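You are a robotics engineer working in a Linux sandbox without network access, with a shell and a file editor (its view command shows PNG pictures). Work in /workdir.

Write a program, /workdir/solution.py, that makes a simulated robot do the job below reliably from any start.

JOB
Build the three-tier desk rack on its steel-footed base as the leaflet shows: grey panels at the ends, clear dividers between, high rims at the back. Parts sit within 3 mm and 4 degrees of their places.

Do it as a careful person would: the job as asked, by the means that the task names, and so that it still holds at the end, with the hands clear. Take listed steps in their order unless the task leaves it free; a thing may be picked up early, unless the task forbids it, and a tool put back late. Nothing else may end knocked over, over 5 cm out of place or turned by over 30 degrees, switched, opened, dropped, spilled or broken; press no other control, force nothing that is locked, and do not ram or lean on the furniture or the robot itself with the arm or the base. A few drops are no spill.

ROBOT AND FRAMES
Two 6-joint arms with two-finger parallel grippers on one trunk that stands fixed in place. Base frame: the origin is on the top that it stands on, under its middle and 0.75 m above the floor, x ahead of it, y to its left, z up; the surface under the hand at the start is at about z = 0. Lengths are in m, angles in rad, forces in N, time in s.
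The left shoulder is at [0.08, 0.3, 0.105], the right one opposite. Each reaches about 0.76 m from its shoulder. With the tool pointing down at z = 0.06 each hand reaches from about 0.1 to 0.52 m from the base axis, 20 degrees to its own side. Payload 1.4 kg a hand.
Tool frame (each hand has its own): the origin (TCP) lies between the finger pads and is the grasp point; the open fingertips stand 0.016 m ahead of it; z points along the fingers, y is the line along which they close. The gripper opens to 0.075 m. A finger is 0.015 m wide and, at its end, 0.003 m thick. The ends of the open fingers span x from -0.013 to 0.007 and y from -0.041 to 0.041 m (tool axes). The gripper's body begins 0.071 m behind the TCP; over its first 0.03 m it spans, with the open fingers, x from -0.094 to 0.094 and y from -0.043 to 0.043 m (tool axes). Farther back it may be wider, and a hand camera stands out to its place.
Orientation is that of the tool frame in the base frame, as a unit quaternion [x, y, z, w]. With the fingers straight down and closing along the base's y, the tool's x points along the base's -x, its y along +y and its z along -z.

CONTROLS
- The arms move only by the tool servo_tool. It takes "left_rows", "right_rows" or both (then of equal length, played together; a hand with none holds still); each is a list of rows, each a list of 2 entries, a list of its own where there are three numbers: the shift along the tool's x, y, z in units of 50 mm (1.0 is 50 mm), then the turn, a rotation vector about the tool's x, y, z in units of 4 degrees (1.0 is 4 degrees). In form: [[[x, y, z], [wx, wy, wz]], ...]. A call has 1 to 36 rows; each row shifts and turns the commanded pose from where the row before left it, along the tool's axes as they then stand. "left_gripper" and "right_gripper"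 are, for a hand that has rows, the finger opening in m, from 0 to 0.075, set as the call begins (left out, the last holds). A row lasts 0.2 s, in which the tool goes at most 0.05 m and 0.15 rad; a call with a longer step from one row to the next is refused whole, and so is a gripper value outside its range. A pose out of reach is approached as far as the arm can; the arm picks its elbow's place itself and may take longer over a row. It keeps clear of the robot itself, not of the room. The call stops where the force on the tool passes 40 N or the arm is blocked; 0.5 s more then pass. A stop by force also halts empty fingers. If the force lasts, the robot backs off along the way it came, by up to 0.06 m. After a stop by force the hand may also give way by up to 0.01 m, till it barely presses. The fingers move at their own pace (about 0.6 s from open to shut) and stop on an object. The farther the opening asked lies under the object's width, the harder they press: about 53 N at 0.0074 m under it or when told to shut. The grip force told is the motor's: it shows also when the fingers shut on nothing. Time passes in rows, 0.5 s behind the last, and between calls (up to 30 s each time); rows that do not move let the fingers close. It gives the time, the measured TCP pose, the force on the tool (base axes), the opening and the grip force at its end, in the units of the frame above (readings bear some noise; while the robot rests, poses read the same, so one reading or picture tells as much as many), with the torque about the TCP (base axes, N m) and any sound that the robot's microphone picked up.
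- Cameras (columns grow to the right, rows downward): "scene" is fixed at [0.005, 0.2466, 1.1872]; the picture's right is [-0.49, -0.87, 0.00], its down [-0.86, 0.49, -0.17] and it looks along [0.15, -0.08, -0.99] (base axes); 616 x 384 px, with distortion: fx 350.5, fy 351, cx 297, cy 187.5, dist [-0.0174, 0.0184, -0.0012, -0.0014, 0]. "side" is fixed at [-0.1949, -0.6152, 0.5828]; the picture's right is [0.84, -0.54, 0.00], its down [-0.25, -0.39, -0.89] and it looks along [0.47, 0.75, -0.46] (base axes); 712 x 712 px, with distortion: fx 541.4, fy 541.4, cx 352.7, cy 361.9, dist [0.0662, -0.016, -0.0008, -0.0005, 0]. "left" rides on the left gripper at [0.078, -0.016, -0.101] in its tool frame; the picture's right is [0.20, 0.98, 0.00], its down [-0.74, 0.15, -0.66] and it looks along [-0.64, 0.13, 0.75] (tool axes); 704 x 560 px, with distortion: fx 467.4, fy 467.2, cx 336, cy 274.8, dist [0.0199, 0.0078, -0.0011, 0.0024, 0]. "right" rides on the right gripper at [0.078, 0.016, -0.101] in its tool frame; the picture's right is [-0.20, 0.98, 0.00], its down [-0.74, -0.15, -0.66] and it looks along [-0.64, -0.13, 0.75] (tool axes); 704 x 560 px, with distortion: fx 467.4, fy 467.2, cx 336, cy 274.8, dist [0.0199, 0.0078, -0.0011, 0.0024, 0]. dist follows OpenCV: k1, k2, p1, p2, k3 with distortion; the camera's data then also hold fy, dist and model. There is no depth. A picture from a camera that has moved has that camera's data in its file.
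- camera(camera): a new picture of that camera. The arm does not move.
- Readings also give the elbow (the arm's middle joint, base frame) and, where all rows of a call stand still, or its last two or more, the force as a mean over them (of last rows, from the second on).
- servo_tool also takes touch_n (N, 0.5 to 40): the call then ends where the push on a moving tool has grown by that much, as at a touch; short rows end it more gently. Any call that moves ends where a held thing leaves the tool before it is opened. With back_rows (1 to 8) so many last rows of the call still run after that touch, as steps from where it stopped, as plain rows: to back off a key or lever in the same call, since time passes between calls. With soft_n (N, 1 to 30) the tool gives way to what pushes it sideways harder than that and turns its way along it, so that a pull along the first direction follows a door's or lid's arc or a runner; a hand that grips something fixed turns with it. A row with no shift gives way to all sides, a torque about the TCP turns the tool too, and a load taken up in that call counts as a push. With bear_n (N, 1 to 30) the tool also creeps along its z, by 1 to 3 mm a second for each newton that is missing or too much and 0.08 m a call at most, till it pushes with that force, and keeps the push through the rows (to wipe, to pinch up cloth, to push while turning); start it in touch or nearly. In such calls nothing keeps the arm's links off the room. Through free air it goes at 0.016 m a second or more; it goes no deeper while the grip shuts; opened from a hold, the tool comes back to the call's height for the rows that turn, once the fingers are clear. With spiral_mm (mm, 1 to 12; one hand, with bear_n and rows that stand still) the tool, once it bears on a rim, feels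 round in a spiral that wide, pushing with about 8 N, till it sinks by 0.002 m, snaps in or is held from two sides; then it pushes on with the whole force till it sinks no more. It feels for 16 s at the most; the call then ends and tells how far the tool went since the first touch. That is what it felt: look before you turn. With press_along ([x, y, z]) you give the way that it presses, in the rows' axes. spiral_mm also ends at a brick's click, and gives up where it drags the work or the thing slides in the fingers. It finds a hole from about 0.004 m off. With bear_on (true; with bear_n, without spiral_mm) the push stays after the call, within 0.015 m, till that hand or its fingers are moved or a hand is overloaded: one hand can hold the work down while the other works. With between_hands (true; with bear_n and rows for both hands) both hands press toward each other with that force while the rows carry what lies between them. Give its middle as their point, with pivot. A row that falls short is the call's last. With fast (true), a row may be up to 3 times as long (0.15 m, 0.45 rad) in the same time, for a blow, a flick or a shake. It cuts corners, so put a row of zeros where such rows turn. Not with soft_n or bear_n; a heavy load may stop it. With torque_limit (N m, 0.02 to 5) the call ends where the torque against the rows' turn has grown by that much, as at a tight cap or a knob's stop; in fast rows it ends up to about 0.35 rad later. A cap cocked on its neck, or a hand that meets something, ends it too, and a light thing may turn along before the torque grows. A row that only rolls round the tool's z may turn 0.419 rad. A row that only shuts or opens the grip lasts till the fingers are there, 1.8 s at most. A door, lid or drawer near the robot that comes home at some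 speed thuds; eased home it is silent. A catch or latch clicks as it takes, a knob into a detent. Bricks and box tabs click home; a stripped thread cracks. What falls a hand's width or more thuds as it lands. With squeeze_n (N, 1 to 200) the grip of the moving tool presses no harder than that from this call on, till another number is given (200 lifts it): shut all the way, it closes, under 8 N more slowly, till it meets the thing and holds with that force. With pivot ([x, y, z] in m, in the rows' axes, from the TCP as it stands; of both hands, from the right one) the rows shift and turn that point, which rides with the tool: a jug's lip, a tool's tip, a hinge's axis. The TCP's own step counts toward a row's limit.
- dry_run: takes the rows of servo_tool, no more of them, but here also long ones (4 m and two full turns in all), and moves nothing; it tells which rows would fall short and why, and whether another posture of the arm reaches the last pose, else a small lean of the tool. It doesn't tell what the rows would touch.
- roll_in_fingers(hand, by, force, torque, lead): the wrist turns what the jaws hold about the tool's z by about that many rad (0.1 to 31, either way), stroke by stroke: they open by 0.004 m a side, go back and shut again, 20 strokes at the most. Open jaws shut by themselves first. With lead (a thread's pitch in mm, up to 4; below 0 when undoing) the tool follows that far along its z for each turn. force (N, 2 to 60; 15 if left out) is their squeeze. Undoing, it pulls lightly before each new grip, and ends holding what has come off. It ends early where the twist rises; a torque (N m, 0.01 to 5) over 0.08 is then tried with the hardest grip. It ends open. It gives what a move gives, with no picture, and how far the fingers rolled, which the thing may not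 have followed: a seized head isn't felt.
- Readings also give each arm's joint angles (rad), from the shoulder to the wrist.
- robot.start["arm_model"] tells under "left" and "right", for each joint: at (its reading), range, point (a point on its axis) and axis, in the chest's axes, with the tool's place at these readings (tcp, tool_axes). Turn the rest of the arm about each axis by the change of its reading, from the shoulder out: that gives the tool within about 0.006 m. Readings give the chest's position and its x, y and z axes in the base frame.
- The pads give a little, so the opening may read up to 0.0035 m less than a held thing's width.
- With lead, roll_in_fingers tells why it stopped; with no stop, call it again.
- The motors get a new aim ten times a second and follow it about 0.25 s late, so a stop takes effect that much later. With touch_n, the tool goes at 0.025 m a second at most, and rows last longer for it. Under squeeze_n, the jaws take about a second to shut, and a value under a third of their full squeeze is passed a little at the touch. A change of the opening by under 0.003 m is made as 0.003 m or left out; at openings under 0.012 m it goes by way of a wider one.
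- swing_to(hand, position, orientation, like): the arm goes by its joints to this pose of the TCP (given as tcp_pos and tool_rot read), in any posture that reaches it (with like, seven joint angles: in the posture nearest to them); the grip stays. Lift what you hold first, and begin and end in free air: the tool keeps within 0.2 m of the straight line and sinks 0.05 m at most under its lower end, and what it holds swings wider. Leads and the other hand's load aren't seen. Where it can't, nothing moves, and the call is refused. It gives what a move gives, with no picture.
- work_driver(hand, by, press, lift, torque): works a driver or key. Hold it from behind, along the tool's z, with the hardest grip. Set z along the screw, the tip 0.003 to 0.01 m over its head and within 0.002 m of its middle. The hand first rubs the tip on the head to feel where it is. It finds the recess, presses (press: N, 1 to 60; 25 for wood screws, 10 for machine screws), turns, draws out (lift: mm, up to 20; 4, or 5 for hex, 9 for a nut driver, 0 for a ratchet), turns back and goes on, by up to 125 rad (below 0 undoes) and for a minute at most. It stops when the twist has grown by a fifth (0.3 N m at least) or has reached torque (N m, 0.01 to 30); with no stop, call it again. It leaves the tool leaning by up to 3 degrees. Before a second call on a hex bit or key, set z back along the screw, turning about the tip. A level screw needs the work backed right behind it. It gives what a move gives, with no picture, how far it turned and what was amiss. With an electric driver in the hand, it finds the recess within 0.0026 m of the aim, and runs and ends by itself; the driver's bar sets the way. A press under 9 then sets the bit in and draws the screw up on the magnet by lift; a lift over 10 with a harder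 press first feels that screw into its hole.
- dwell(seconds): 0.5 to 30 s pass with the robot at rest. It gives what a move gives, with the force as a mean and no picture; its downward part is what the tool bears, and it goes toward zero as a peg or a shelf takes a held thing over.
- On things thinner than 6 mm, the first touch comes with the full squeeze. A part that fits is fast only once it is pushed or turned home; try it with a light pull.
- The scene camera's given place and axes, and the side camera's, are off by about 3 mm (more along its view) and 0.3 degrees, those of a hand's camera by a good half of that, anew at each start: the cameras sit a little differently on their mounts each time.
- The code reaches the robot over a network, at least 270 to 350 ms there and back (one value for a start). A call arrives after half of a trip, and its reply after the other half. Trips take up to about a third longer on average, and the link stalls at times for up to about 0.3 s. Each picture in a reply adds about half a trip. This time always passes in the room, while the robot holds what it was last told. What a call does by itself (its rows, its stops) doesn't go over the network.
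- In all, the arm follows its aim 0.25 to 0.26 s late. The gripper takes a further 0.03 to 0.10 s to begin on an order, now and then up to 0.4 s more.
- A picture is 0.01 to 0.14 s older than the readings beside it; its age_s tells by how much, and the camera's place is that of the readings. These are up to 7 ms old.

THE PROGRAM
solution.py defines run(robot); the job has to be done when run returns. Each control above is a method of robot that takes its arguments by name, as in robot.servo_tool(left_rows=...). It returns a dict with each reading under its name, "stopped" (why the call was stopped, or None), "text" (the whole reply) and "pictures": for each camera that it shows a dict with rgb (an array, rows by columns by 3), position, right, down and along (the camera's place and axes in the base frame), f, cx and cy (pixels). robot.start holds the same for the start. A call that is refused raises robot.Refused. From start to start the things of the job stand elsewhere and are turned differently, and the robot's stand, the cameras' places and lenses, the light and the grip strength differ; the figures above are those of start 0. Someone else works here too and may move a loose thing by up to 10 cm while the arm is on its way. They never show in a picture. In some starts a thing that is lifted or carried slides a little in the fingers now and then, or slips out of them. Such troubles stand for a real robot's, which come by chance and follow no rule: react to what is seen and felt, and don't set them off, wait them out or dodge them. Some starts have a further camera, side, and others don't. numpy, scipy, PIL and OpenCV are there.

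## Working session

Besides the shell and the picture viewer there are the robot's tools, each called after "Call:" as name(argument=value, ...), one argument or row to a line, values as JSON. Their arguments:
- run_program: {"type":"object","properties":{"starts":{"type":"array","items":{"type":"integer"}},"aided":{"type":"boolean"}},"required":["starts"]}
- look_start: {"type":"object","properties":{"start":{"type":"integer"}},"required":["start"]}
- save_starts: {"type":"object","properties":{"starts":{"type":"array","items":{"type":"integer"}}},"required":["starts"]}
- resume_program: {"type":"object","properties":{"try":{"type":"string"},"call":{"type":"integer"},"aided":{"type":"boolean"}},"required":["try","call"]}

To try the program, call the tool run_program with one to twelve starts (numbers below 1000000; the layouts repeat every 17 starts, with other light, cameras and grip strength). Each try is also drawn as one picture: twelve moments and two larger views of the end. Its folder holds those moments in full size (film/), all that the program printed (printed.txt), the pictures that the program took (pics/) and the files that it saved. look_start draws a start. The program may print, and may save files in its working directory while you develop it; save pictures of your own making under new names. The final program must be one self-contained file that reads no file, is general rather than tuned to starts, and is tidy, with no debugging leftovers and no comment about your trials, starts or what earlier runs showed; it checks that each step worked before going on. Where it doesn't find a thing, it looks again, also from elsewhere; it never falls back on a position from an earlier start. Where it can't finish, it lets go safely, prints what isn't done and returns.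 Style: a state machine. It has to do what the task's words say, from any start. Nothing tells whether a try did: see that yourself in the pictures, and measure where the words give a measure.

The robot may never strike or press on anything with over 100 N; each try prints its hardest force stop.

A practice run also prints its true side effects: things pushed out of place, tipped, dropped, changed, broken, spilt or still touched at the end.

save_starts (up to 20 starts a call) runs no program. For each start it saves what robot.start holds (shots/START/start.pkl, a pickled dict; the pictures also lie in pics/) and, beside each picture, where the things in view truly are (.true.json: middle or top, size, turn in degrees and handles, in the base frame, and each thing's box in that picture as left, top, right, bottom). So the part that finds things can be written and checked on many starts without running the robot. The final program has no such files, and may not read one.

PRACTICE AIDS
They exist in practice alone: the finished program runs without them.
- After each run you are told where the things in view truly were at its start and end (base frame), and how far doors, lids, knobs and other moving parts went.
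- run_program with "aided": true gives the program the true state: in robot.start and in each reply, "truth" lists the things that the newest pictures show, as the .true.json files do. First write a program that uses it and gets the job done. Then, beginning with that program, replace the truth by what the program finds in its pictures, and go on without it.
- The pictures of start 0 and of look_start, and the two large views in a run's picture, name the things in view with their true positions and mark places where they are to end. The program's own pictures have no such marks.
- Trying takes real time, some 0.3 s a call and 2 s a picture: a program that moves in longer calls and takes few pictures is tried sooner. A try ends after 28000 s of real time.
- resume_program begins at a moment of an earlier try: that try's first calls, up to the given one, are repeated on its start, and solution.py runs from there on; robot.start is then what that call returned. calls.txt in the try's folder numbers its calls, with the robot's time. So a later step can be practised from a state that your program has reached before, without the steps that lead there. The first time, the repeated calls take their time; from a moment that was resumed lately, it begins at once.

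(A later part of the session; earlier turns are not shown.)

```bash
cd /workdir; cat src/a_geometry.py src/b_shapes.py src/c_vision.py
```

```text
"""Builds the three-tier desk rack with two soft, coarsely calibrated arms.

Edge models of the parts are fitted to the camera pictures, and one Kalman filter holds
the places of the parts together with the errors of the arms and cameras. A planner picks
grips that reach both ends of each move, and a state machine works through the leaflet.
Poses are 4x4 matrices; lengths are in m and angles in rad.
"""
import itertools

import cv2
import numpy as np
from numpy.linalg import inv, norm
from scipy.sparse.csgraph import dijkstra
from scipy.spatial import ConvexHull
from scipy.spatial.transform import Rotation

X, Y, Z = np.eye(3)
DEG = np.pi / 180
SIDES = ("left", "right")


# ---------------------------------------------------------------- poses

def frame(shift=(0, 0, 0), turn=(0, 0, 0)):
    """Pose from a shift and a rotation vector; both may be stacks."""
    shift, turn = np.broadcast_arrays(np.asarray(shift, float), np.asarray(turn, float))
    pose = np.zeros(shift.shape[:-1] + (4, 4))
    matrices = Rotation.from_rotvec(turn.reshape(-1, 3).copy()).as_matrix()
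    pose[..., :3, :3] = matrices.reshape(turn.shape + (3,))
    pose[..., :3, 3] = shift
    pose[..., 3, 3] = 1
    return pose


def about(axis, angle):
    """A turn, or a stack of turns, about X, Y or Z."""
    i, j = (axis.argmax() + np.array([1, 2])) % 3
    pose = np.tile(np.eye(4), np.shape(angle) + (1, 1))
    pose[..., i, i] = pose[..., j, j] = np.cos(angle)
    pose[..., j, i] = np.sin(angle)
    pose[..., i, j] = -pose[..., j, i]
    return pose


def twist(pose):
    """Shift and rotation vector of a pose, as six numbers."""
    return np.r_[pose[:3, 3], Rotation.from_matrix(pose[:3, :3]).as_rotvec()]


def untwist(six):
    return frame(six[..., :3], six[..., 3:])


def carry(pose, points):
    return np.asarray(points) @ np.swapaxes(pose[..., :3, :3], -1, -2) + pose[..., None, :3, 3]


def adjoint(pose):
    """Takes a small twist from a pose's own frame to the frame that the pose is given in."""
    turn, shift = pose[:3, :3], pose[:3, 3]
    return np.block([[turn, np.cross(shift, turn.T).T], [np.zeros((3, 3)), turn]])


def heading(pose):
    return np.arctan2(pose[..., 1, 0], pose[..., 0, 0])


def wrap(angle):
    return (angle + np.pi) % (2 * np.pi) - np.pi


def lift(pose, height):
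    return frame(np.multiply.outer(height, Z)) @ pose


def unit(vector):
    return vector / (norm(vector, axis=-1, keepdims=True) + 1e-12)


def sigmas(mm, degrees):
    return np.r_[np.broadcast_to(mm, 3) / 1000, np.broadcast_to(degrees, 3) * DEG]


def spread_of(sigma, pivot=np.eye(4)):
    return adjoint(pivot) * sigma ** 2 @ adjoint(pivot).T


# ---------------------------------------------------------------- the arms' build

ROOTS = {"left": frame([0.06, 0.3, 0.105]), "right": frame([0.06, -0.3, 0.105])}
READ_SIGN = {"left": np.array([-1, 1, 1, 1, 1, 1]), "right": np.array([1, 1, 1, 1, -1, -1])}
SHOULDER, UPPER_ARM, FOREARM, FOREARM_BEND, WRIST = 0.02, 0.264, 0.2522, 1.8107, 0.0743
AXES = np.array([Z, Y, Y, Y, X, Z])
FOREARM_END = FOREARM * np.array([np.cos(FOREARM_BEND), 0, np.sin(FOREARM_BEND)])
LINKS = [frame(), frame(SHOULDER * X), frame(UPPER_ARM * Z), frame(FOREARM_END, -np.pi * Y),
         frame(-WRIST * Z), frame()]
DOWN = about(Y, np.pi)
FLANGE = DOWN @ frame([0.0441, 0, 0.1659])
LOW = np.array([-2.58, -1.536, 0.035, -1.536, -1.536, -2.059])
HIGH = np.array([2.58, 2.059, 3.054, 1.536, 1.536, 2.059])
USEFUL_LOW = np.array([-2.58, -0.9, 0.5, -1.536, -1.536, -2.059])


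def link_poses(root, joints):
    """Poses of the six links and of the tool."""
    pose, poses = root, []
    for j in range(6):
        pose = pose @ LINKS[j] @ about(AXES[j], joints[..., j])
        poses.append(pose)
    return poses + [pose @ FLANGE]


def tool_pose(root, joints):
    return link_poses(root, joints)[-1]


def joint_twists(root, joints):
    """One column for each joint: the twist that it gives, in the base frame."""
    poses = link_poses(root, joints)
    return np.transpose([adjoint(pose)[:, 3:] @ axis for pose, axis in zip(poses, AXES)])


def solve_joints(root, tool):
    """Joint angles with the elbow up; far outside the limits where the pose is out of reach."""
    flange = inv(root) @ tool @ inv(FLANGE)
    x, y, z = np.moveaxis(flange[..., :3, 3], -1, 0)
    q1 = np.arctan2(y, x)
    m = about(Z, -q1) @ flange
    lean = np.arctan2(m[..., 0, 2], m[..., 2, 2])
    out, up = np.hypot(x, y) - SHOULDER + WRIST * np.sin(lean), z + WRIST * np.cos(lean)
    span = np.hypot(out, up)
    cosine = (UPPER_ARM ** 2 + span ** 2 - FOREARM ** 2) / (2 * UPPER_ARM * span)
    q2 = np.arctan2(out, up) - np.arccos(np.clip(cosine, -1, 1))
    rise = np.arctan2(up - UPPER_ARM * np.cos(q2), out - UPPER_ARM * np.sin(q2))
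    q3 = np.where(abs(cosine) < 1, FOREARM_BEND - rise - q2, -9)
    q5 = np.arcsin(np.clip(-m[..., 1, 2], -1, 1))
    q6 = np.arctan2(m[..., 1, 0], m[..., 1, 1])
    return np.stack([q1, q2, q3, lean + np.pi - q2 - q3, q5, q6], -1)


def balls(start, end, radius, count):
    return np.c_[np.linspace(start, end, count), np.full(count, radius)]


LINK_BALLS = [
    balls((0, 0, -0.07), (SHOULDER, 0, 0), 0.045, 3),
    balls((0, 0, 0.06), (0, 0, UPPER_ARM), 0.04, 5),
    balls((-0.06, 0, 0.01), FOREARM_END, 0.037, 6),
    balls((0.02, 0, -0.04), (0.052, 0, -WRIST), 0.038, 2),
    balls((0, 0, 0), (0, 0, -0.04), 0.035, 2),
    balls((0, 0, -0.045), (0, 0, -0.065), 0.033, 2),
]
LINK_COUNT = sum(len(link) for link in LINK_BALLS)
FINGER_BALLS = np.vstack([
    balls((0.004, 0.002, 0.014), (-0.005, 0.002, 0.014), 0.002, 2),
    balls((0.003, 0.003, 0.004), (-0.012, 0.003, 0.004), 0.003, 3),
    balls((0.001, 0.005, -0.008), (-0.02, 0.005, -0.008), 0.005, 3),
    balls((-0.002, 0.009, -0.024), (-0.028, 0.009, -0.024), 0.009, 3),
    balls((-0.006, 0.013, -0.044), (-0.04, 0.013, -0.044), 0.013, 3),
    balls((-0.006, 0.013, -0.062), (-0.082, 0.013, -0.074), 0.013, 5),
])
BODY_BALLS = np.vstack([balls((-0.008, y, -0.08), (-0.08, y, -0.084), 0.015, 4)
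                        for y in (-0.032, 0, 0.032)])


def hand_balls(mount, opening):
    """Balls (x, y, z, radius) that stand for the gripper and its camera, in the tool frame."""
    finger = FINGER_BALLS + [0, opening / 2, 0, 0]
    camera = carry(mount, [(0, 0, -0.008)])[0]
    return np.vstack([finger, finger * [1, -1, 1, 1], BODY_BALLS, [np.r_[camera, 0.017]],
                      balls((-0.01, 0, -0.115), camera, 0.01, 5)])


def place_balls(pose, local):
    centres = carry(pose, local[:, :3])
    radii = np.broadcast_to(local[:, 3:], centres.shape[:-1] + (1,))
    return np.concatenate([centres, radii], -1)


def finger_hulls(opening):
    """Corner points of convex pieces that cover the gripper as its own camera sees it."""
    tip = [(6, 0, 16), (-7, 0, 16), (6, 3, 16), (6, 0, -9), (5, 9, -8), (-25, 0, -9)]
    blade = [(6, 0, -9), (5, 9, -8), (-25, 0, -9), (6, 0, -70), (5, 27, -44), (5, 27, -70),
             (-55, 0, -50), (-55, 26, -60), (-94, 0, -66), (-94, 26, -70)]
    slide = list(itertools.product((6, -20), (-35, 26), (-63, -80)))
    body = np.array(list(itertools.product((6, -94), (-45, 45), (-70, -110)))) / 1000
    tip, blade, slide = (np.array(p) / 1000 + opening / 2 * Y for p in (tip, blade, slide))
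    return [tip, tip * [1, -1, 1], blade, blade * [1, -1, 1], slide, body]


POLE_BALLS = np.vstack([balls((0, 0, 0.02), (0, 0, 0.08), 0.05, 2),
                        balls((-0.02, 0, 0.12), (-0.16, 0, 0.5), 0.028, 12)])


# ---------------------------------------------------------------- the parts' shapes (in mm)

class Shape:
    """Solid boxes, and points along the edges with the two faces that meet there."""

    def __init__(self, edges, boxes, black=False, spacing=2.5):
        start, end, face_a, face_b, dark = (np.array(column, float) for column in zip(*edges))
        counts = np.maximum(1, norm(end - start, axis=1) // spacing - 1).astype(int)
        edge = np.repeat(np.arange(len(edges)), counts)
        along = np.concatenate([np.arange(1, n + 1) / (n + 1) for n in counts])[:, None]
        self.points = (start[edge] + (end - start)[edge] * along) / 1000
        self.steps = ((end - start) / (counts[:, None] + 1))[edge] / 1000
        self.face_a, self.face_b, self.dark = face_a[edge], face_b[edge], dark[edge]
        self.black = np.full(len(edge), black)
        self.boxes = np.sort(np.array(boxes, float), axis=1) / 1000


def edge(start, end, face_a, face_b, dark=(0, 0, 0)):
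    return start, end, face_a, face_b, dark


def block(x, y, bottom, top):
    """Edges and box of a block that is centred on the z axis."""
    edges = []
    for s in (-1, 1):
        for z, face in ((bottom, -Z), (top, Z)):
            edges += [edge((-x, s * y, z), (x, s * y, z), s * Y, face),
                      edge((s * x, -y, z), (s * x, y, z), s * X, face)]
        edges += [edge((s * x, t * y, bottom), (s * x, t * y, top), s * X, t * Y) for t in (-1, 1)]
    return edges, [[(-x, -y, bottom), (x, y, top)]]


SLOTS = (-124.4, -36.2, 124.4)
FOOT = 8


def tray(footed):
    """A shelf or the base: origin under the middle of the plastic, +y toward the high rim."""
    x, y, rim, floor, wall, inner = 150, 51.9, 49.2, 27.7, 43.2, 46
    edges = [edge((-x, y, rim), (x, y, rim), Y, Z), edge((-x, inner, rim), (x, inner, rim), -Y, Z),
             edge((-x, y, 0), (x, y, 0), Y, -Z), edge((-x, -y, 0), (x, -y, 0), -Y, -Z),
             edge((-x, -y, floor - 0.4), (x, -y, floor - 0.4), -Y, Z)]
    boxes = [[(-x, inner, 0), (x, y, rim)], [(-x, -y, 0), (x, inner, floor)]]
    for s in (-1, 1):
        a, b, out = s * x, s * (x - 4.4), s * X
        edges += [edge((a, inner, rim), (a, y, rim), out, Z), edge((a, y, 0), (a, y, rim), out, Y),
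                  edge((a, inner, wall), (a, inner, rim), out, -Y),
                  edge((a, -inner, wall), (a, inner, wall), out, Z),
                  edge((b, -inner, wall), (b, inner, wall), -out, Z),
                  edge((a, -inner, wall), (b, -inner, wall), -Y, Z),
                  edge((a, -inner, floor), (a, -inner, wall), out, -Y),
                  edge((b, -inner, floor), (b, -inner, wall), -out, -Y),
                  edge((a, -y, 0), (a, y, 0), out, -Z), edge((a, -y, 0), (a, -y, floor), out, -Y),
                  edge((a, -y, floor), (a, -inner, floor), out, Z)]
        boxes.append([(a, -inner, 0), (b, inner, wall)])
        for slot in SLOTS:
            lip = slot + s * 4.45
            edges += [edge((lip, -inner, floor), (lip, inner, floor), Z, Z, -out),
                      edge((slot, -inner, floor), (lip, -inner, floor), Z, Z, Y)]
        for vent in np.r_[-99.8 + 12.83 * np.arange(4), -11.5 + 12.83 * np.arange(9)]:
            side, end, reach = vent + s * 2.27, vent + s * 6, s * 24.8 - 3.1
            edges += [edge((side - 6, -27.9, floor), (side + 6, 21.7, floor), Z, Z),
                      edge((end - 2.27, reach, floor), (end + 2.27, reach, floor), Z, Z)]
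    if footed:
        boxes.append([(-155, -57, -FOOT), (155, 57, 0)])
    return Shape(edges, boxes, black=True)


def panel():
    """A panel or divider: origin in its middle, x across its thickness, both ends tapered."""
    t, w, h, tip_t, tip_w, tip_h = 3.05, 45.6, 45.9, 2.35, 42.65, 49
    edges = []
    for s, u in itertools.product((-1, 1), repeat=2):
        face, flank = s * X + 0.25 * u * Z, s * Y + u * Z
        edges += [edge((s * t, u * w, -h), (s * t, u * w, h), s * X, u * Y),
                  edge((s * tip_t, -tip_w, u * tip_h), (s * tip_t, tip_w, u * tip_h), face, u * Z),
                  edge((-tip_t, s * tip_w, u * tip_h), (tip_t, s * tip_w, u * tip_h), flank, u * Z),
                  edge((-t, s * w, u * h), (t, s * w, u * h), flank, s * Y)]
        edges += [edge((s * t, v * w, u * h), (s * tip_t, v * tip_w, u * tip_h), face, v * Y + u * Z)
                  for v in (-1, 1)]
    return Shape(edges, [[(-t, -w, -h), (t, w, h)],
                         [(-tip_t, -tip_w, -tip_h), (tip_t, tip_w, tip_h)]])


def leaflet():
    """The leaning card: origin on the table under its middle, printed face toward -y."""
    x, foot, top, height = 210, -96, 60, 265
    front = np.array([0, -height, top - foot]) / 300
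    corners = np.array([(-x, foot, 0), (x, foot, 0), (x, top, height), (-x, top, height)])
    edges = [edge(corners[i - 1], corners[i], front, -front) for i in range(4)]
    boxes = [[(-x, foot + (top - foot) * i / 6, 0), (x, -foot, height * (i + 1) / 6)]
             for i in range(6)]
    return Shape(edges, boxes, spacing=6)


SHELF, BASE, PANEL, LEAFLET = tray(False), tray(True), panel(), leaflet()
HOLDER = Shape(*block(128, 40, 0, 25))
HOLDER_PLACES = [frame([0.044 * (i - 2.5), 0, 0.055]) for i in range(6)]
SEATS = [frame([slot / 1000, 0, 0.061]) for slot in SLOTS]
NEXT_TIER = frame([0, 0, 0.102])


# ---------------------------------------------------------------- fitting shapes to pictures

EDGE_CONTRAST = 0.035


def camera_pose(data):
    u, _, v = np.linalg.svd(np.transpose([data["right"], data["down"], data["along"]]))
    pose = frame(data["position"])
    pose[:3, :3] = u @ v
    return pose


def blocked(eye, points, boxes, near=0.0, far=0.999, shrink=2e-4):
    """Whether the line from the eye (0) through each point (1) meets a box from near to far."""
    ray = (points - eye)[:, None]
    ray = np.where(abs(ray) < 1e-9, 1e-9, ray)
    a, b = (boxes[:, 0] + shrink - eye) / ray, (boxes[:, 1] - shrink - eye) / ray
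    enter, leave = np.minimum(a, b).max(2), np.maximum(a, b).min(2)
    return ((enter < leave) & (enter < far) & (leave > near)).any(1)


class Picture:
    """One picture with its lens; `robot_depth` tells where the robot is in the way."""

    def __init__(self, name, data):
        self.name, self.rgb = name, np.ascontiguousarray(data["rgb"])
        self.focus = np.array([data["f"], data.get("fy", data["f"])], float)
        self.centre = np.array([data["cx"], data["cy"]], float)
        self.distortion = np.array(data.get("dist", np.zeros(5)), float)
        self.given_pose = camera_pose(data)
        smooth = cv2.GaussianBlur(self.rgb.astype(np.float32), (0, 0), 0.7)
        self.log = cv2.GaussianBlur(np.log(smooth + 15), (0, 0), 0.5)
        self.eye, self.robot_depth, self.maps = None, None, None

    def project(self, points):
        x, y = np.moveaxis(points[..., :2] / np.maximum(points[..., 2:], 1e-4), -1, 0)
        k1, k2, p1, p2, k3 = self.distortion
        r = np.minimum(x * x + y * y, 2)
        bent = np.stack([x * k + 2 * p1 * x * y + p2 * (r + 2 * x * x),
                         y * k + p1 * (r + 2 * y * y) + 2 * p2 * x * y], -1)
        return np.clip(bent * self.focus + self.centre, -2e4, 2e4)

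    def ray(self, pixel):
        return unit(np.r_[(pixel - self.centre) / self.focus, 1])

    def lookup(self, image, pixels):
        height, width = image.shape[:2]
        return image[np.clip(pixels[..., 1].round(), 0, height - 1).astype(int),
                     np.clip(pixels[..., 0].round(), 0, width - 1).astype(int)]

    def shows(self, points):
        return (points[..., 2] > 0.02) & (
            points[..., 2] < self.lookup(self.robot_depth, self.project(points)))

    def cover(self, hulls, spheres):
        """Marks the robot, given as convex pieces and balls in the camera's frame."""
        pieces = [(hull[:, 2].min(), hull) for hull in hulls]
        angles = np.arange(12)[:, None] * np.pi / 6
        for centre, radius in zip(spheres[:, :3], spheres[:, 3]):
            across = unit(np.cross(centre, Z + 0.01 * X))
            rim = centre + 1.04 * radius * (np.cos(angles) * across
                                            + np.sin(angles) * unit(np.cross(centre, across)))
            if unit(rim)[:, 2].max() > 0.6:
                pieces.append((centre[2] - radius, np.maximum(unit(rim), [-1, -1, 0.1])))
        depth = np.full(self.rgb.shape[:2], 99, np.float32)
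        for near, points in sorted(pieces, key=lambda piece: -piece[0]):
            cv2.fillConvexPoly(depth, cv2.convexHull(np.int32(self.project(points))), float(near))
        grow = 17 if self.name in SIDES else 7
        depth = cv2.erode(depth, cv2.getStructuringElement(cv2.MORPH_ELLIPSE, (grow, grow)))
        self.robot_depth = np.pad(depth[3:-3, 3:-3], 3)

    def edge_maps(self):
        """Half-size maps of edge strength: 16 directions, then 8 of either sign."""
        if self.maps is None:
            grey = cv2.GaussianBlur(self.log.mean(2), (0, 0), 1)
            gx, gy = cv2.Sobel(grey, -1, 1, 0) / 8, cv2.Sobel(grey, -1, 0, 1) / 8
            size = np.hypot(gx, gy) + 1e-9
            strength = size ** 2 / (size ** 2 + EDGE_CONTRAST ** 2)
            maps = []
            for angle in np.arange(16) * np.pi / 8:
                match = np.maximum((gx * np.cos(angle) + gy * np.sin(angle)) / size, 0) ** 8
                spread = cv2.dilate(np.float32(strength * match), np.ones((3, 3)))
                maps.append(cv2.GaussianBlur(spread, (0, 0), 1.5))
            maps = np.array(maps)
            maps = np.r_[maps, 0.8 * np.maximum(maps[:8], maps[8:])]
            maps = np.where(self.robot_depth < 0.12, np.float32(0.2), maps)[:, ::2, ::2]
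            self.maps = np.pad(maps, ((0, 0), (70, 70), (70, 70)), constant_values=0.2)
        return self.maps


class Outline:
    """The edge points of some shapes that a picture should show, for one pose of them.

    `parts` and `screens` are lists of (shape, pose): the first in the frame that `pose`
    takes to the camera's, the second, which only hide things, in the camera's own.
    """

    def __init__(self, picture, parts, pose, screens):
        self.picture, self.pose = picture, pose
        placed = [(shape, pose @ place) for shape, place in parts]
        columns = []
        for shape, at in placed:
            eye, seen = inv(at)[:3, 3], carry(at, shape.points)
            a = ((eye - shape.points) * shape.face_a).sum(1) > 0
            b = ((eye - shape.points) * shape.face_b).sum(1) > 0
            i = np.flatnonzero((a | b) & picture.shows(seen))
            for other, there in placed + screens:
                back = inv(there)
                i = i[~blocked(back[:3, 3], carry(back, seen[i]), other.boxes,
                               shrink=2e-4 if there is at else -5e-4)]
            dark = shape.dark[i].copy()
            rim = shape.black[i] & (a ^ b)[i] & ~blocked(eye, shape.points[i], shape.boxes, 1.001, 9)
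            dark[rim] = -(shape.face_a + shape.face_b)[i][rim]
            columns.append(np.c_[seen[i], shape.steps[i] @ at[:3, :3].T, dark @ at[:3, :3].T])
        self.points, steps, dark = np.split(np.vstack(columns), 3, axis=1)
        self.pixels = picture.project(self.points)
        along = (picture.project(self.points + 0.1 * steps) - self.pixels) * 10
        self.weight = np.minimum(norm(along, axis=1) / 4, 1.5)
        self.along = unit(along)
        self.normal = self.along[:, ::-1] * [-1, 1]
        toward_dark = picture.project(self.points + 1e-4 * dark) - self.pixels
        self.polarity = -np.sign((toward_dark * self.normal).sum(1))

    def search(self, spread):
        """For each point: offset to the likeliest edge, its certainty, and the match in place."""
        reach = int(2.5 * spread + 2)
        steps = np.arange(-reach, reach + 1.0)
        grid = (self.pixels[:, None, None] + self.normal[:, None, None] * steps[:, None, None]
                + self.along[:, None, None] * np.array([[-2], [0], [2]]))
        grid = np.float32(grid).reshape(len(grid), -1, 2)
        profile = cv2.remap(self.picture.log, grid, None, cv2.INTER_LINEAR,
                            borderMode=cv2.BORDER_REPLICATE).reshape(len(grid), -1, 3, 3).mean(2)
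        slope = (profile[:, 2:] - profile[:, :-2]) / 2
        size = np.sqrt((slope ** 2).mean(2))
        a, b, c = size[:, :-2], size[:, 1:-1], size[:, 2:]
        offset = steps[2:-2] + np.clip((a - c) / 2 / np.minimum(a - 2 * b + c, -1e-9), -0.5, 0.5)
        strength = np.where((b >= a) & (b > c), b * b / (b * b + EDGE_CONTRAST ** 2), 0)
        strength *= np.where(slope.sum(2)[:, 1:-1] * self.polarity[:, None] < 0, 0.15, 1)
        odds = strength ** 2 * np.exp(-0.5 * (offset / spread) ** 2)
        best = np.arange(len(odds)), odds.argmax(1)
        match = (strength * np.exp(-0.5 * (offset / 1.2) ** 2)).max(1)
        return offset[best], odds[best] / (odds.sum(1) + 0.1), match

    def jacobian(self):
        """Pixels along each normal for a small twist of the shapes."""
        scaled, depth = self.normal * self.picture.focus, self.points[:, 2:]
        rate = np.c_[scaled, -(scaled * self.points[:, :2]).sum(1, keepdims=True) / depth] / depth
        rate = rate @ self.pose[:3, :3]
        return np.c_[rate, np.cross(carry(inv(self.pose), self.points), rate)]

    def best_shift(self, reach):
        """Score and turn of the camera for the best shift of the whole outline."""
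        direction = np.round(np.arctan2(*self.normal.T[::-1]) / (np.pi / 8)).astype(int)
        layer = np.where(self.polarity == 0, 16 + direction % 8,
                         (direction + 8 * (self.polarity < 0)) % 16)
        maps, r = self.picture.edge_maps(), int(reach) // 2
        total = np.zeros((2 * r + 1, 2 * r + 1), np.float32)
        cells = np.round(self.pixels / 2).astype(int) + 70
        for (u, v), k, weight in zip(cells[::2], layer[::2], self.weight[::2]):
            total += np.float32(weight) * maps[k, v - r:v + r + 1, u - r:u + r + 1]
        v, u = np.unravel_index(total.argmax(), total.shape)
        middle = self.pixels.mean(0)
        shifted = middle + 2 * np.array([u - r, v - r])
        turn = np.cross(self.picture.ray(middle), self.picture.ray(shifted))
        return total.max() / (self.weight[::2].sum() + 20), frame(turn=turn)


class Fit:
    """The best pose of some shapes in a picture, given a guess and its covariance."""

    def __init__(self, picture, parts, guess, covariance, screens, rng):
        self.pose, self.score, self.support, self.information = guess, 0.0, 0.0, np.zeros((6, 6))
        self.guess, self.prior = guess, inv(covariance)
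        self.outline = lambda pose: Outline(picture, parts, pose, screens)
        first = self.outline(guess)
        self.expected = first.weight.sum()
        if self.expected < 8:
            return
        jacobian = first.jacobian()
        doubt = np.sqrt(np.percentile(((jacobian @ covariance) * jacobian).sum(1), 75))
        starts = [guess]
        if doubt > 2:
            tries = rng.multivariate_normal(np.zeros(6), covariance, int(min(4 + 2 * doubt, 36)))
            starts += self.rough(first, tries, np.clip(3.5 * doubt, 10, 130))
        for start in starts:
            self.refine(start, (4, 3, 2, 1.5, 1, 1) if doubt > 1.5 else (2, 1.5, 1, 1))

    def found(self):
        return self.score > 0.45 and self.support > 20

    def missing(self):
        """Whether the shapes should have been plain to see, and are not."""
        return self.expected > 60 and not self.found()

    def rough(self, first, tries, reach):
        middle, found = first.points.mean(0), []
        for change in np.vstack([np.zeros(6), tries]):
            pose = self.guess @ untwist(change)
            moved = carry(pose @ inv(self.guess), [middle])[0]
            pose = frame(turn=np.cross(unit(moved), unit(middle))) @ pose
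            outline = self.outline(pose)
            if outline.weight.sum() >= 8:
                score, turn = outline.best_shift(reach)
                found.append((score, turn @ pose))
        return [pose for _, pose in sorted(found, key=lambda item: -item[0])[:5]]

    def refine(self, pose, spreads):
        for spread in spreads:
            outline = self.outline(pose)
            if outline.weight.sum() < 8:
                return
            offset, certainty, match = outline.search(spread)
            jacobian = outline.jacobian()
            weighted = jacobian.T * certainty * outline.weight / (1 + spread) ** 2
            information = weighted @ jacobian
            pull = weighted @ offset - self.prior @ twist(inv(self.guess) @ pose)
            pose = pose @ untwist(np.linalg.solve(information + self.prior, pull))
        change = twist(inv(self.guess) @ pose)
        support = match @ outline.weight
        score = support / (outline.weight.sum() + 5) - 0.004 * change @ self.prior @ change
        if score > self.score:
            self.pose, self.score, self.support, self.information = pose, score, support, information
```

```bash
cd /workdir; cat src/d_world.py src/e_arm.py
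```

```text
# ---------------------------------------------------------------- what is believed

class Trouble(Exception):
    """A step did not go as planned."""


class Thing:
    """Something with a pose relative to a parent: another thing, an arm or (None) the room."""

    def __init__(self, world, name, shape, pose, sigma, parent=None):
        self.world, self.name, self.shape = world, name, shape
        self.slot, self.grey = world.enlist(self, 6), None
        self.put(pose, sigma, parent)

    def put(self, pose, sigma, parent=None):
        self.pose, self.parent = pose, parent
        self.world.reset(self.slot, sigma)

    def loosen(self, sigma, pivot=np.eye(4)):
        """Allows for an unseen motion, along and about the axes of a pivot in the thing's frame."""
        self.world.covariance[self.slot, self.slot] += spread_of(sigma, pivot)

    def corners(self):
        low, high = self.shape.boxes[:, 0].min(0), self.shape.boxes[:, 1].max(0)
        return np.array(list(itertools.product(*zip(low, high))))

    def nudge(self, change):
        self.pose = self.pose @ untwist(change)

    def where(self):
        return self.parent.where() @ self.pose if self.parent else self.pose

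    def sensitivity(self):
        """The twist of this thing in the base frame for a change of the filter's state."""
        rates = self.parent.sensitivity() if self.parent else np.zeros((6, self.world.size))
        rates[:, self.slot] = adjoint(self.where())
        return rates

    def move_under(self, parent, sigma):
        """Gives the thing another parent and leaves it where it is."""
        self.put(inv(parent.where()) @ self.where() if parent else self.where(), sigma, parent)

    def rest(self):
        """Takes it as known that the thing stands level on the table."""
        height = self.pose[2, 3] + self.corners()[0, 2]
        miss = np.r_[-height, np.cross(Z, self.pose[2, :3])[:2]]
        scale = np.array([1, 0.2, 0.2])
        self.world.narrow(np.eye(self.world.size)[self.slot][2:5] * scale[:, None], 0.0004, miss * scale)

    def family(self):
        return [self] + [member for thing in self.world.parts if thing.parent is self
                         for member in thing.family()]


class World:
    """The Kalman filter over all things, cameras and arms."""

    def __init__(self, robot):
        self.robot, self.rng = robot, np.random.default_rng(0)
        self.covariance, self.size, self.members = np.zeros((0, 0)), 0, []
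        self.parts, self.lost = [], []
        self.arms = {side: Arm(self, side) for side in SIDES}
        self.cameras, self.lenses = {}, {}
        for name, data in robot.start["pictures"].items():
            arm = self.arms.get(name)
            pose, sigma = ((arm.mount, sigmas([1.5, 1.5, 2], 0.2)) if arm else
                           (camera_pose(data), sigmas([3, 3, 8], 0.35)))
            self.cameras[name] = Thing(self, name, None, pose, sigma, arm)
            self.lenses[name] = Picture(name, data)

    @property
    def things(self):
        """The parts whose places are known."""
        missing = [member for thing in self.lost for member in thing.family()]
        return [thing for thing in self.parts if thing not in missing]

    def enlist(self, member, count):
        self.covariance = np.pad(self.covariance, (0, count))
        self.members.append(member)
        self.size += count
        return slice(self.size - count, self.size)

    def reset(self, slot, sigma):
        self.covariance[slot, :] = self.covariance[:, slot] = 0
        self.covariance[slot, slot] = np.diag(sigma ** 2)

    def correct(self, change):
        self.covariance = (self.covariance + self.covariance.T) / 2
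        for member in self.members:
            member.nudge(change[member.slot])

    def narrow(self, rates, sigma, miss=(0, 0, 0)):
        """Takes it as known, give or take sigma, what three functions of the errors come to."""
        spread = self.covariance @ rates.T
        gain = spread @ inv(rates @ spread + sigma ** 2 * np.eye(3))
        self.covariance -= gain @ spread.T
        self.correct(gain @ miss)

    def add(self, *arguments):
        self.parts.append(Thing(self, *arguments))
        return self.parts[-1]

    def picture(self, name):
        picture = Picture(name, self.robot.camera(camera=name)["pictures"][name])
        if name in self.arms:
            arm = self.arms[name]
            arm.moved_to(solve_joints(arm.nominal, picture.given_pose @ inv(arm.mount)))
        self.cover(picture, self.cameras[name].where())
        return picture

    def cover(self, picture, eye, alone=False):
        hulls, spheres, picture.eye = [], [POLE_BALLS], eye
        for side, arm in self.arms.items():
            spheres.append(arm.balls(arm.joints()))
            if side == picture.name:
                back, mirror = inv(self.cameras[side].pose), [1, 1 if side == "left" else -1, 1]
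                hulls = [carry(back, hull * mirror) for hull in finger_hulls(arm.width)]
                spheres[-1] = spheres[-1][:6]
        picture.cover(hulls, place_balls(inv(eye), np.vstack(spheres)[:0 if alone else None]))

    def staging(self, eye, things):
        """For an Outline of some things: their shapes, the first one's pose, all other shapes."""
        at = things[0].where()
        parts = [(thing.shape, inv(at) @ thing.where()) for thing in things]
        screens = [(other.shape, inv(eye) @ other.where())
                   for other in self.things if other not in things]
        return parts, inv(eye) @ at, screens

    def fit(self, picture, things, slack=None):
        """Fits things, as one rigid body with the first, to a picture."""
        camera, lead = self.cameras[picture.name], things[0]
        parts, guess, screens = self.staging(camera.where(), things)
        rates = adjoint(inv(lead.where())) @ (lead.sensitivity() - camera.sensitivity())
        ray = inv(guess)[:3, 3]
        noise = np.diag(sigmas(0.2 + 0.5 * norm(ray), 0.15) ** 2) * len(things)
        noise[:3, :3] += np.outer(ray, ray) * 0.003 ** 2
        if slack is not None:
            noise += spread_of(*slack)
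        covariance = rates @ self.covariance @ rates.T + noise
        fit = Fit(picture, parts, guess, covariance, screens, self.rng)
        fit.rates = rates
        return fit

    def accept(self, fit):
        gain = self.covariance @ fit.rates.T @ fit.prior
        self.covariance -= gain @ (inv(fit.prior) - inv(fit.prior + fit.information)) @ gain.T
        self.correct(gain @ twist(inv(fit.guess) @ fit.pose))

    def see(self, picture, things, slack=None):
        """Fits things and learns from it; with slack, (sigma, pivot), they may have shifted."""
        fit = self.fit(picture, things)
        if slack is not None and fit.score < 0.8:
            wide = self.fit(picture, things, slack)
            if wide.found() and wide.score > fit.score + 0.03:
                things[0].loosen(*slack)
                fit = wide
        if fit.found():
            self.accept(fit)
        return fit

    def bear_on(self, picture):
        """Finds a camera's bearings from all things on the table at once."""
        things = [thing for thing in self.things if not isinstance(thing.parent, Arm)]
        if things:
            fit = self.fit(picture, things, (sigmas(4, 0.7), np.eye(4)))
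            if fit.found():
                self.accept(fit)

    def doubt(self, thing, other):
        """Standard deviations, along a thing's axes, of its corners as seen from another thing."""
        rates = adjoint(inv(thing.where())) @ (thing.sensitivity() - other.sensitivity())
        rates = np.array([adjoint(frame(-corner))[:3] for corner in thing.corners()]) @ rates
        return np.sqrt(((rates @ self.covariance) * rates).sum(2).max(0))


# ---------------------------------------------------------------- moving one arm

WIDE_OPEN = 0.075
STIFFNESS = np.array([80, 80, 80, 20, 10, 10])
PLAY = np.array([5.5, 3, 3, 4.5, 9, 7.5]) / 1000
JITTER = np.array([1, 1.5, 1.5, 2, 2, 2]) / 1000
BACKLASH = np.array([0.28, 0, 0, 0, 0.1, 0.05]) * DEG
LINK_MASSES = [(1, 1.2, (0, 0, 0.13)), (2, 1.0, (-0.04, 0, 0.12)), (3, 0.45, (0.02, 0, -0.04)),
               (4, 0.4, (0, 0, -0.02)), (6, 0.6, (-0.035, 0, -0.085))]
WEIGHTS = {PANEL: (0.06, (0, 0, 0)), SHELF: (0.2, (0, 0.005, 0.02)), BASE: (0.65, (0, 0, 0))}
OFFSET_SIGMA = np.array([2, 2, 3, 3, 3, 3]) * DEG
SAG_SIGMA = np.array([0.01, 0.1, 0.2, 1, 1, 1]) * DEG
SLACK_SIGMA = np.array([0.2, 0.2, 0.2, 0.3, 0.3, 0.3]) * DEG
TYPICAL_JOINTS = np.array([(pan, *rest, 0, 0) for pan in (-0.7, 0.7)
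                           for rest in ((0.1, 2, 1.1), (0.9, 1.2, 1))])
JOINT_SETS = np.array(list(itertools.product((0.0, 1.0), repeat=6)))


def weight_torques(root, joints, masses):
    poses, torque = link_poses(root, joints), np.zeros(6)
    for link, mass, centre in masses:
        point = carry(poses[link], [centre])[0]
        for j in range(min(link + 1, 6)):
            moment = np.cross(point - poses[j][:3, 3], -9.8 * mass * Z)
            torque[j] += moment @ poses[j][:3, :3] @ AXES[j]
    return torque


class Friction:
    """Learns how far each joint's aim has to lead: a bias, and a share of the usual play."""

    def __init__(self):
        self.state = np.tile([0.0, 1.0], (6, 1))
        self.covariance = np.tile(np.diag([0.003, 0.3]) ** 2, (6, 1, 1))

    def lead(self, play):
        return self.state[:, 0] + self.state[:, 1] * play

    def forget(self, drift):
        self.covariance[:, 0, 0] += drift ** 2
        self.covariance[:, 1, 1] += 0.04 ** 2

    def learn(self, play, lead, known):
        rates = np.c_[np.ones(6), play] * known[:, None]
        spread = np.einsum("jab,jb->ja", self.covariance, rates)
        gain = spread / ((spread * rates).sum(1) + JITTER ** 2)[:, None]
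        self.state += gain * np.clip(lead - self.lead(play), -0.01, 0.01)[:, None]
        self.state = np.clip(self.state, [-0.04, 0.3], [0.04, 2.5])
        self.covariance -= gain[:, :, None] * spread[:, None]


class Arm:
    """One arm. Its true joint angles are the read ones plus an offset, a sag under weight, a
    backlash and a slack that changes as it moves; the read ones trail the aim by some play."""

    def __init__(self, world, side):
        self.world, self.side, self.nominal, start = world, side, ROOTS[side], world.robot.start
        self.root = Thing(world, "root", None, self.nominal, sigmas(6, 1))
        self.slot, self.errors = world.enlist(self, 24), np.r_[np.zeros(12), BACKLASH, np.zeros(6)]
        world.reset(self.slot, np.r_[OFFSET_SIGMA, SAG_SIGMA, 0.45 * BACKLASH, SLACK_SIGMA])
        self.friction, self.load = Friction(), None
        self.way, self.flank = np.zeros((2, 6))
        for self.read in TYPICAL_JOINTS:
            world.narrow((adjoint(frame(-self.where()[:3, 3])) @ self.sensitivity())[:3], 0.025)
        tool = frame(start[f"{side}_tcp_pos"],
                     Rotation.from_quat(start[f"{side}_tool_rot"]).as_rotvec())
        self.mount = inv(tool) @ camera_pose(start["pictures"][side])
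        self.read = solve_joints(self.nominal, tool)
        self.width, self.opening = start[f"{side}_width"], WIDE_OPEN
        self.aim, self.adrift = self.read.copy(), True

    @property
    def other(self):
        return next(arm for arm in self.world.arms.values() if arm is not self)

    def payload(self):
        if self.load is None:
            return []
        mass, centre = WEIGHTS[self.load.shape]
        return [(6, mass, carry(self.load.pose, [centre])[0])]

    def torques(self, joints):
        return weight_torques(self.nominal, joints, LINK_MASSES + self.payload())

    def droop(self, joints):
        return weight_torques(self.nominal, joints, self.payload()) / STIFFNESS

    def play(self, joints):
        return PLAY + 0.18 * abs(self.torques(joints)) / STIFFNESS

    def error_terms(self, joints, flank):
        return np.c_[np.eye(6), np.diag(self.torques(joints)), np.diag(flank), np.eye(6)]

    def joints(self):
        return self.read + self.error_terms(self.read, self.flank) @ self.errors

    def tool(self, joints):
        return tool_pose(self.root.pose, joints)

    def solve(self, tool):
        return solve_joints(self.root.pose, tool)

    def leeway(self, joints):
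        """How far true joint angles are from the nearest limit."""
        read = joints - (self.joints() - self.read)
        return np.minimum(read - USEFUL_LOW, HIGH - read).min(-1)

    def where(self):
        return self.tool(self.joints())

    def sensitivity(self):
        rates = self.root.sensitivity()
        rates[:, self.slot] = (joint_twists(self.root.pose, self.joints())
                               @ self.error_terms(self.read, self.flank))
        return rates

    def nudge(self, change):
        self.errors += change
        self.errors[12:18] = np.maximum(self.errors[12:18], 0)

    def balls(self, joints, opening=None):
        hand = hand_balls(self.mount, self.width if opening is None else opening)
        return np.concatenate([place_balls(pose, local) for pose, local in
                               zip(link_poses(self.root.pose, joints), LINK_BALLS + [hand])], -2)

    def moved_to(self, read):
        """Takes a new reading; the farther the arm went, the less is known of its slack."""
        step = read - self.read
        kept = np.exp(-np.minimum(abs(step), 0.02) * 10 - norm(step) * 2)
        slack, covariance = slice(self.slot.stop - 6, self.slot.stop), self.world.covariance
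        covariance[slack, :] *= kept[:, None]
        covariance[:, slack] *= kept
        covariance[slack, slack] += np.diag((1 - kept ** 2) * SLACK_SIGMA ** 2)
        self.errors[-6:] *= kept
        self.flank = np.clip(self.flank - step / np.maximum(self.errors[12:18], 0.001), -1, 1)
        self.read = read

    def take(self, reply, passed=()):
        angles = np.array(reply[f"{self.side}_joint angles"])[[0, 1, 3, 4, 5, 6]]
        self.width = reply[f"{self.side}_width"]
        stopped = reply["stopped"] or "out of reach" in reply["text"]
        for read in () if stopped else passed:
            self.moved_to(read)
        self.moved_to((angles - [0, 0, 0, 0, np.pi / 2, 0]) * READ_SIGN[self.side])
        if stopped:
            self.aim, self.way, self.adrift = self.read.copy(), np.zeros(6), True
            raise Trouble(f"the {self.side} arm stopped: {reply['stopped'] or 'out of reach'}")
        if self.load and not self.pinches():
            raise Trouble(f"the {self.load.name} has left the fingers")

    def pinches(self):
        return 0.003 < self.width < 0.009

    def anchor(self):
        """Makes the robot's commanded pose known again."""
        pose = tool_pose(self.nominal, self.aim)
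        try:
            reply = self.world.robot.swing_to(
                hand=self.side, position=pose[:3, 3].tolist(),
                orientation=Rotation.from_matrix(pose[:3, :3]).as_quat().tolist())
        except self.world.robot.Refused:
            return
        self.adrift = False
        self.take(reply)

    def send(self, aims, rest=1, passed=()):
        """Plays joint aims as rows of the tool, and some still rows after them."""
        rows, last = [], tool_pose(self.nominal, self.aim)
        if self.adrift:
            self.anchor()
        for aim in aims:
            aim = np.clip(aim, LOW + 0.012, HIGH - 0.012)
            step = twist(inv(last) @ tool_pose(self.nominal, aim))
            count = int(max(norm(step[:3]) / 0.045, norm(step[3:]) / 0.14)) + 1
            for pose in tool_pose(self.nominal, np.linspace(self.aim, aim, count + 1)[1:]):
                step, last = twist(inv(last) @ pose), pose
                rows.append([(step[:3] / 0.05).tolist(), (step[3:] / (4 * DEG)).tolist()])
            self.aim = aim
        rows += [[[0, 0, 0], [0, 0, 0]]] * rest
        for i in range(0, len(rows), 36):
            reply = self.world.robot.servo_tool(**{f"{self.side}_rows": rows[i:i + 36],
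                                                   f"{self.side}_gripper": self.opening})
            self.take(reply, passed if i + 36 >= len(rows) else ())

    def follow(self, path, rest=1, free=True):
        """Moves through true joint angles, taking up the play wherever a joint turns back.
        `free` tells that nothing is touched, so that the friction can be learnt."""
        aims, reads, before, last, flank = [], [], self.read, self.joints(), self.flank
        lead, driven, offset = self.aim - before + self.droop(last), np.zeros(6, bool), last - before
        for joints in path:
            moves = abs(joints - last) > 0.0008
            self.way = np.where(moves, np.sign(joints - last), self.way)
            last, flank = np.where(moves, joints, last), np.where(moves, -self.way, flank)
            lead = np.where(moves, self.friction.lead(self.way * self.play(joints)), lead)
            reads.append(last - self.error_terms(last - offset, flank) @ self.errors)
            aims.append(reads[-1] + lead - self.droop(joints))
            driven |= moves
        self.send(aims, rest, reads[:-3] if norm(reads[-1] - before) > 0.1 else ())
        self.friction.forget(0.0004 + 0.003 * min(norm(self.read - before), 1))
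        if free:
            stuck = abs(self.read - before) < 0.0005
            lead = self.aim - self.read + self.droop(last) + 0.0015 * self.way * stuck
            self.friction.learn(self.way * self.play(last), lead, driven)

    def relax(self):
        """Stops pushing and bearing."""
        self.way = np.zeros(6)
        self.send([self.read + self.friction.lead(0) - self.droop(self.read)])

    def line(self, goal, step):
        """Joint angles along the straight way from where the tool is to a pose."""
        start = self.where()
        change = twist(inv(start) @ goal)
        count = int(max(norm(change[:3]), 0.25 * norm(change[3:])) / step) + 1
        shares = np.r_[np.arange(1, count), count - 0.25, count] / count
        path = self.solve(start @ untwist(np.outer(shares, change)))
        if not self.leeway(path).min() > -0.1:
            raise Trouble(f"the {self.side} arm cannot reach")
        return path

    def thrifty(self, goal, pivot, tolerance):
        """Joint angles that come near a pose most surely: each joint that has to move, and more
        so one that has to turn back, adds an error of its own. The tolerance is that of a
        pivot in the tool's frame."""
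        now, wanted = self.joints(), self.solve(goal)
        rates = adjoint(inv(goal @ pivot)) @ joint_twists(self.root.pose, wanted)
        rates = np.r_[rates / tolerance[:, None], np.eye(6) / 0.04]
        steps = np.linalg.pinv(rates * JOINT_SETS[:, None]) @ rates @ (wanted - now) * JOINT_SETS
        jitter = JOINT_SETS * (JITTER + (steps * self.way <= 0) * (0.5 * JITTER + 0.25 * BACKLASH))
        cost = (norm((wanted - now - steps) @ rates.T, axis=1) ** 2
                + jitter ** 2 @ (rates ** 2).sum(0))
        return now + steps[cost.argmin()]

    def glide(self, goal, pivot, tolerance, step=0.01, rest=1, free=True):
        """Goes straight to a pose, with as few joints as will do."""
        now, end = self.joints(), self.thrifty(goal, pivot, tolerance)
        if abs(end - now).max() > 0.0008:
            self.follow(np.where(end == now, now, self.line(self.tool(end), step)), rest, free)

    def settle(self, goal, pivot, tolerance, tries=3):
        """Glides to a pose, and corrects till the readings agree."""
        for _ in range(tries):
            self.glide(goal, pivot, tolerance)
            if (abs(twist(inv(goal @ pivot) @ self.where() @ pivot)) < tolerance).all():
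                break

    def set_fingers(self, opening, rows=3):
        self.opening = opening
        self.send([], rows)
```

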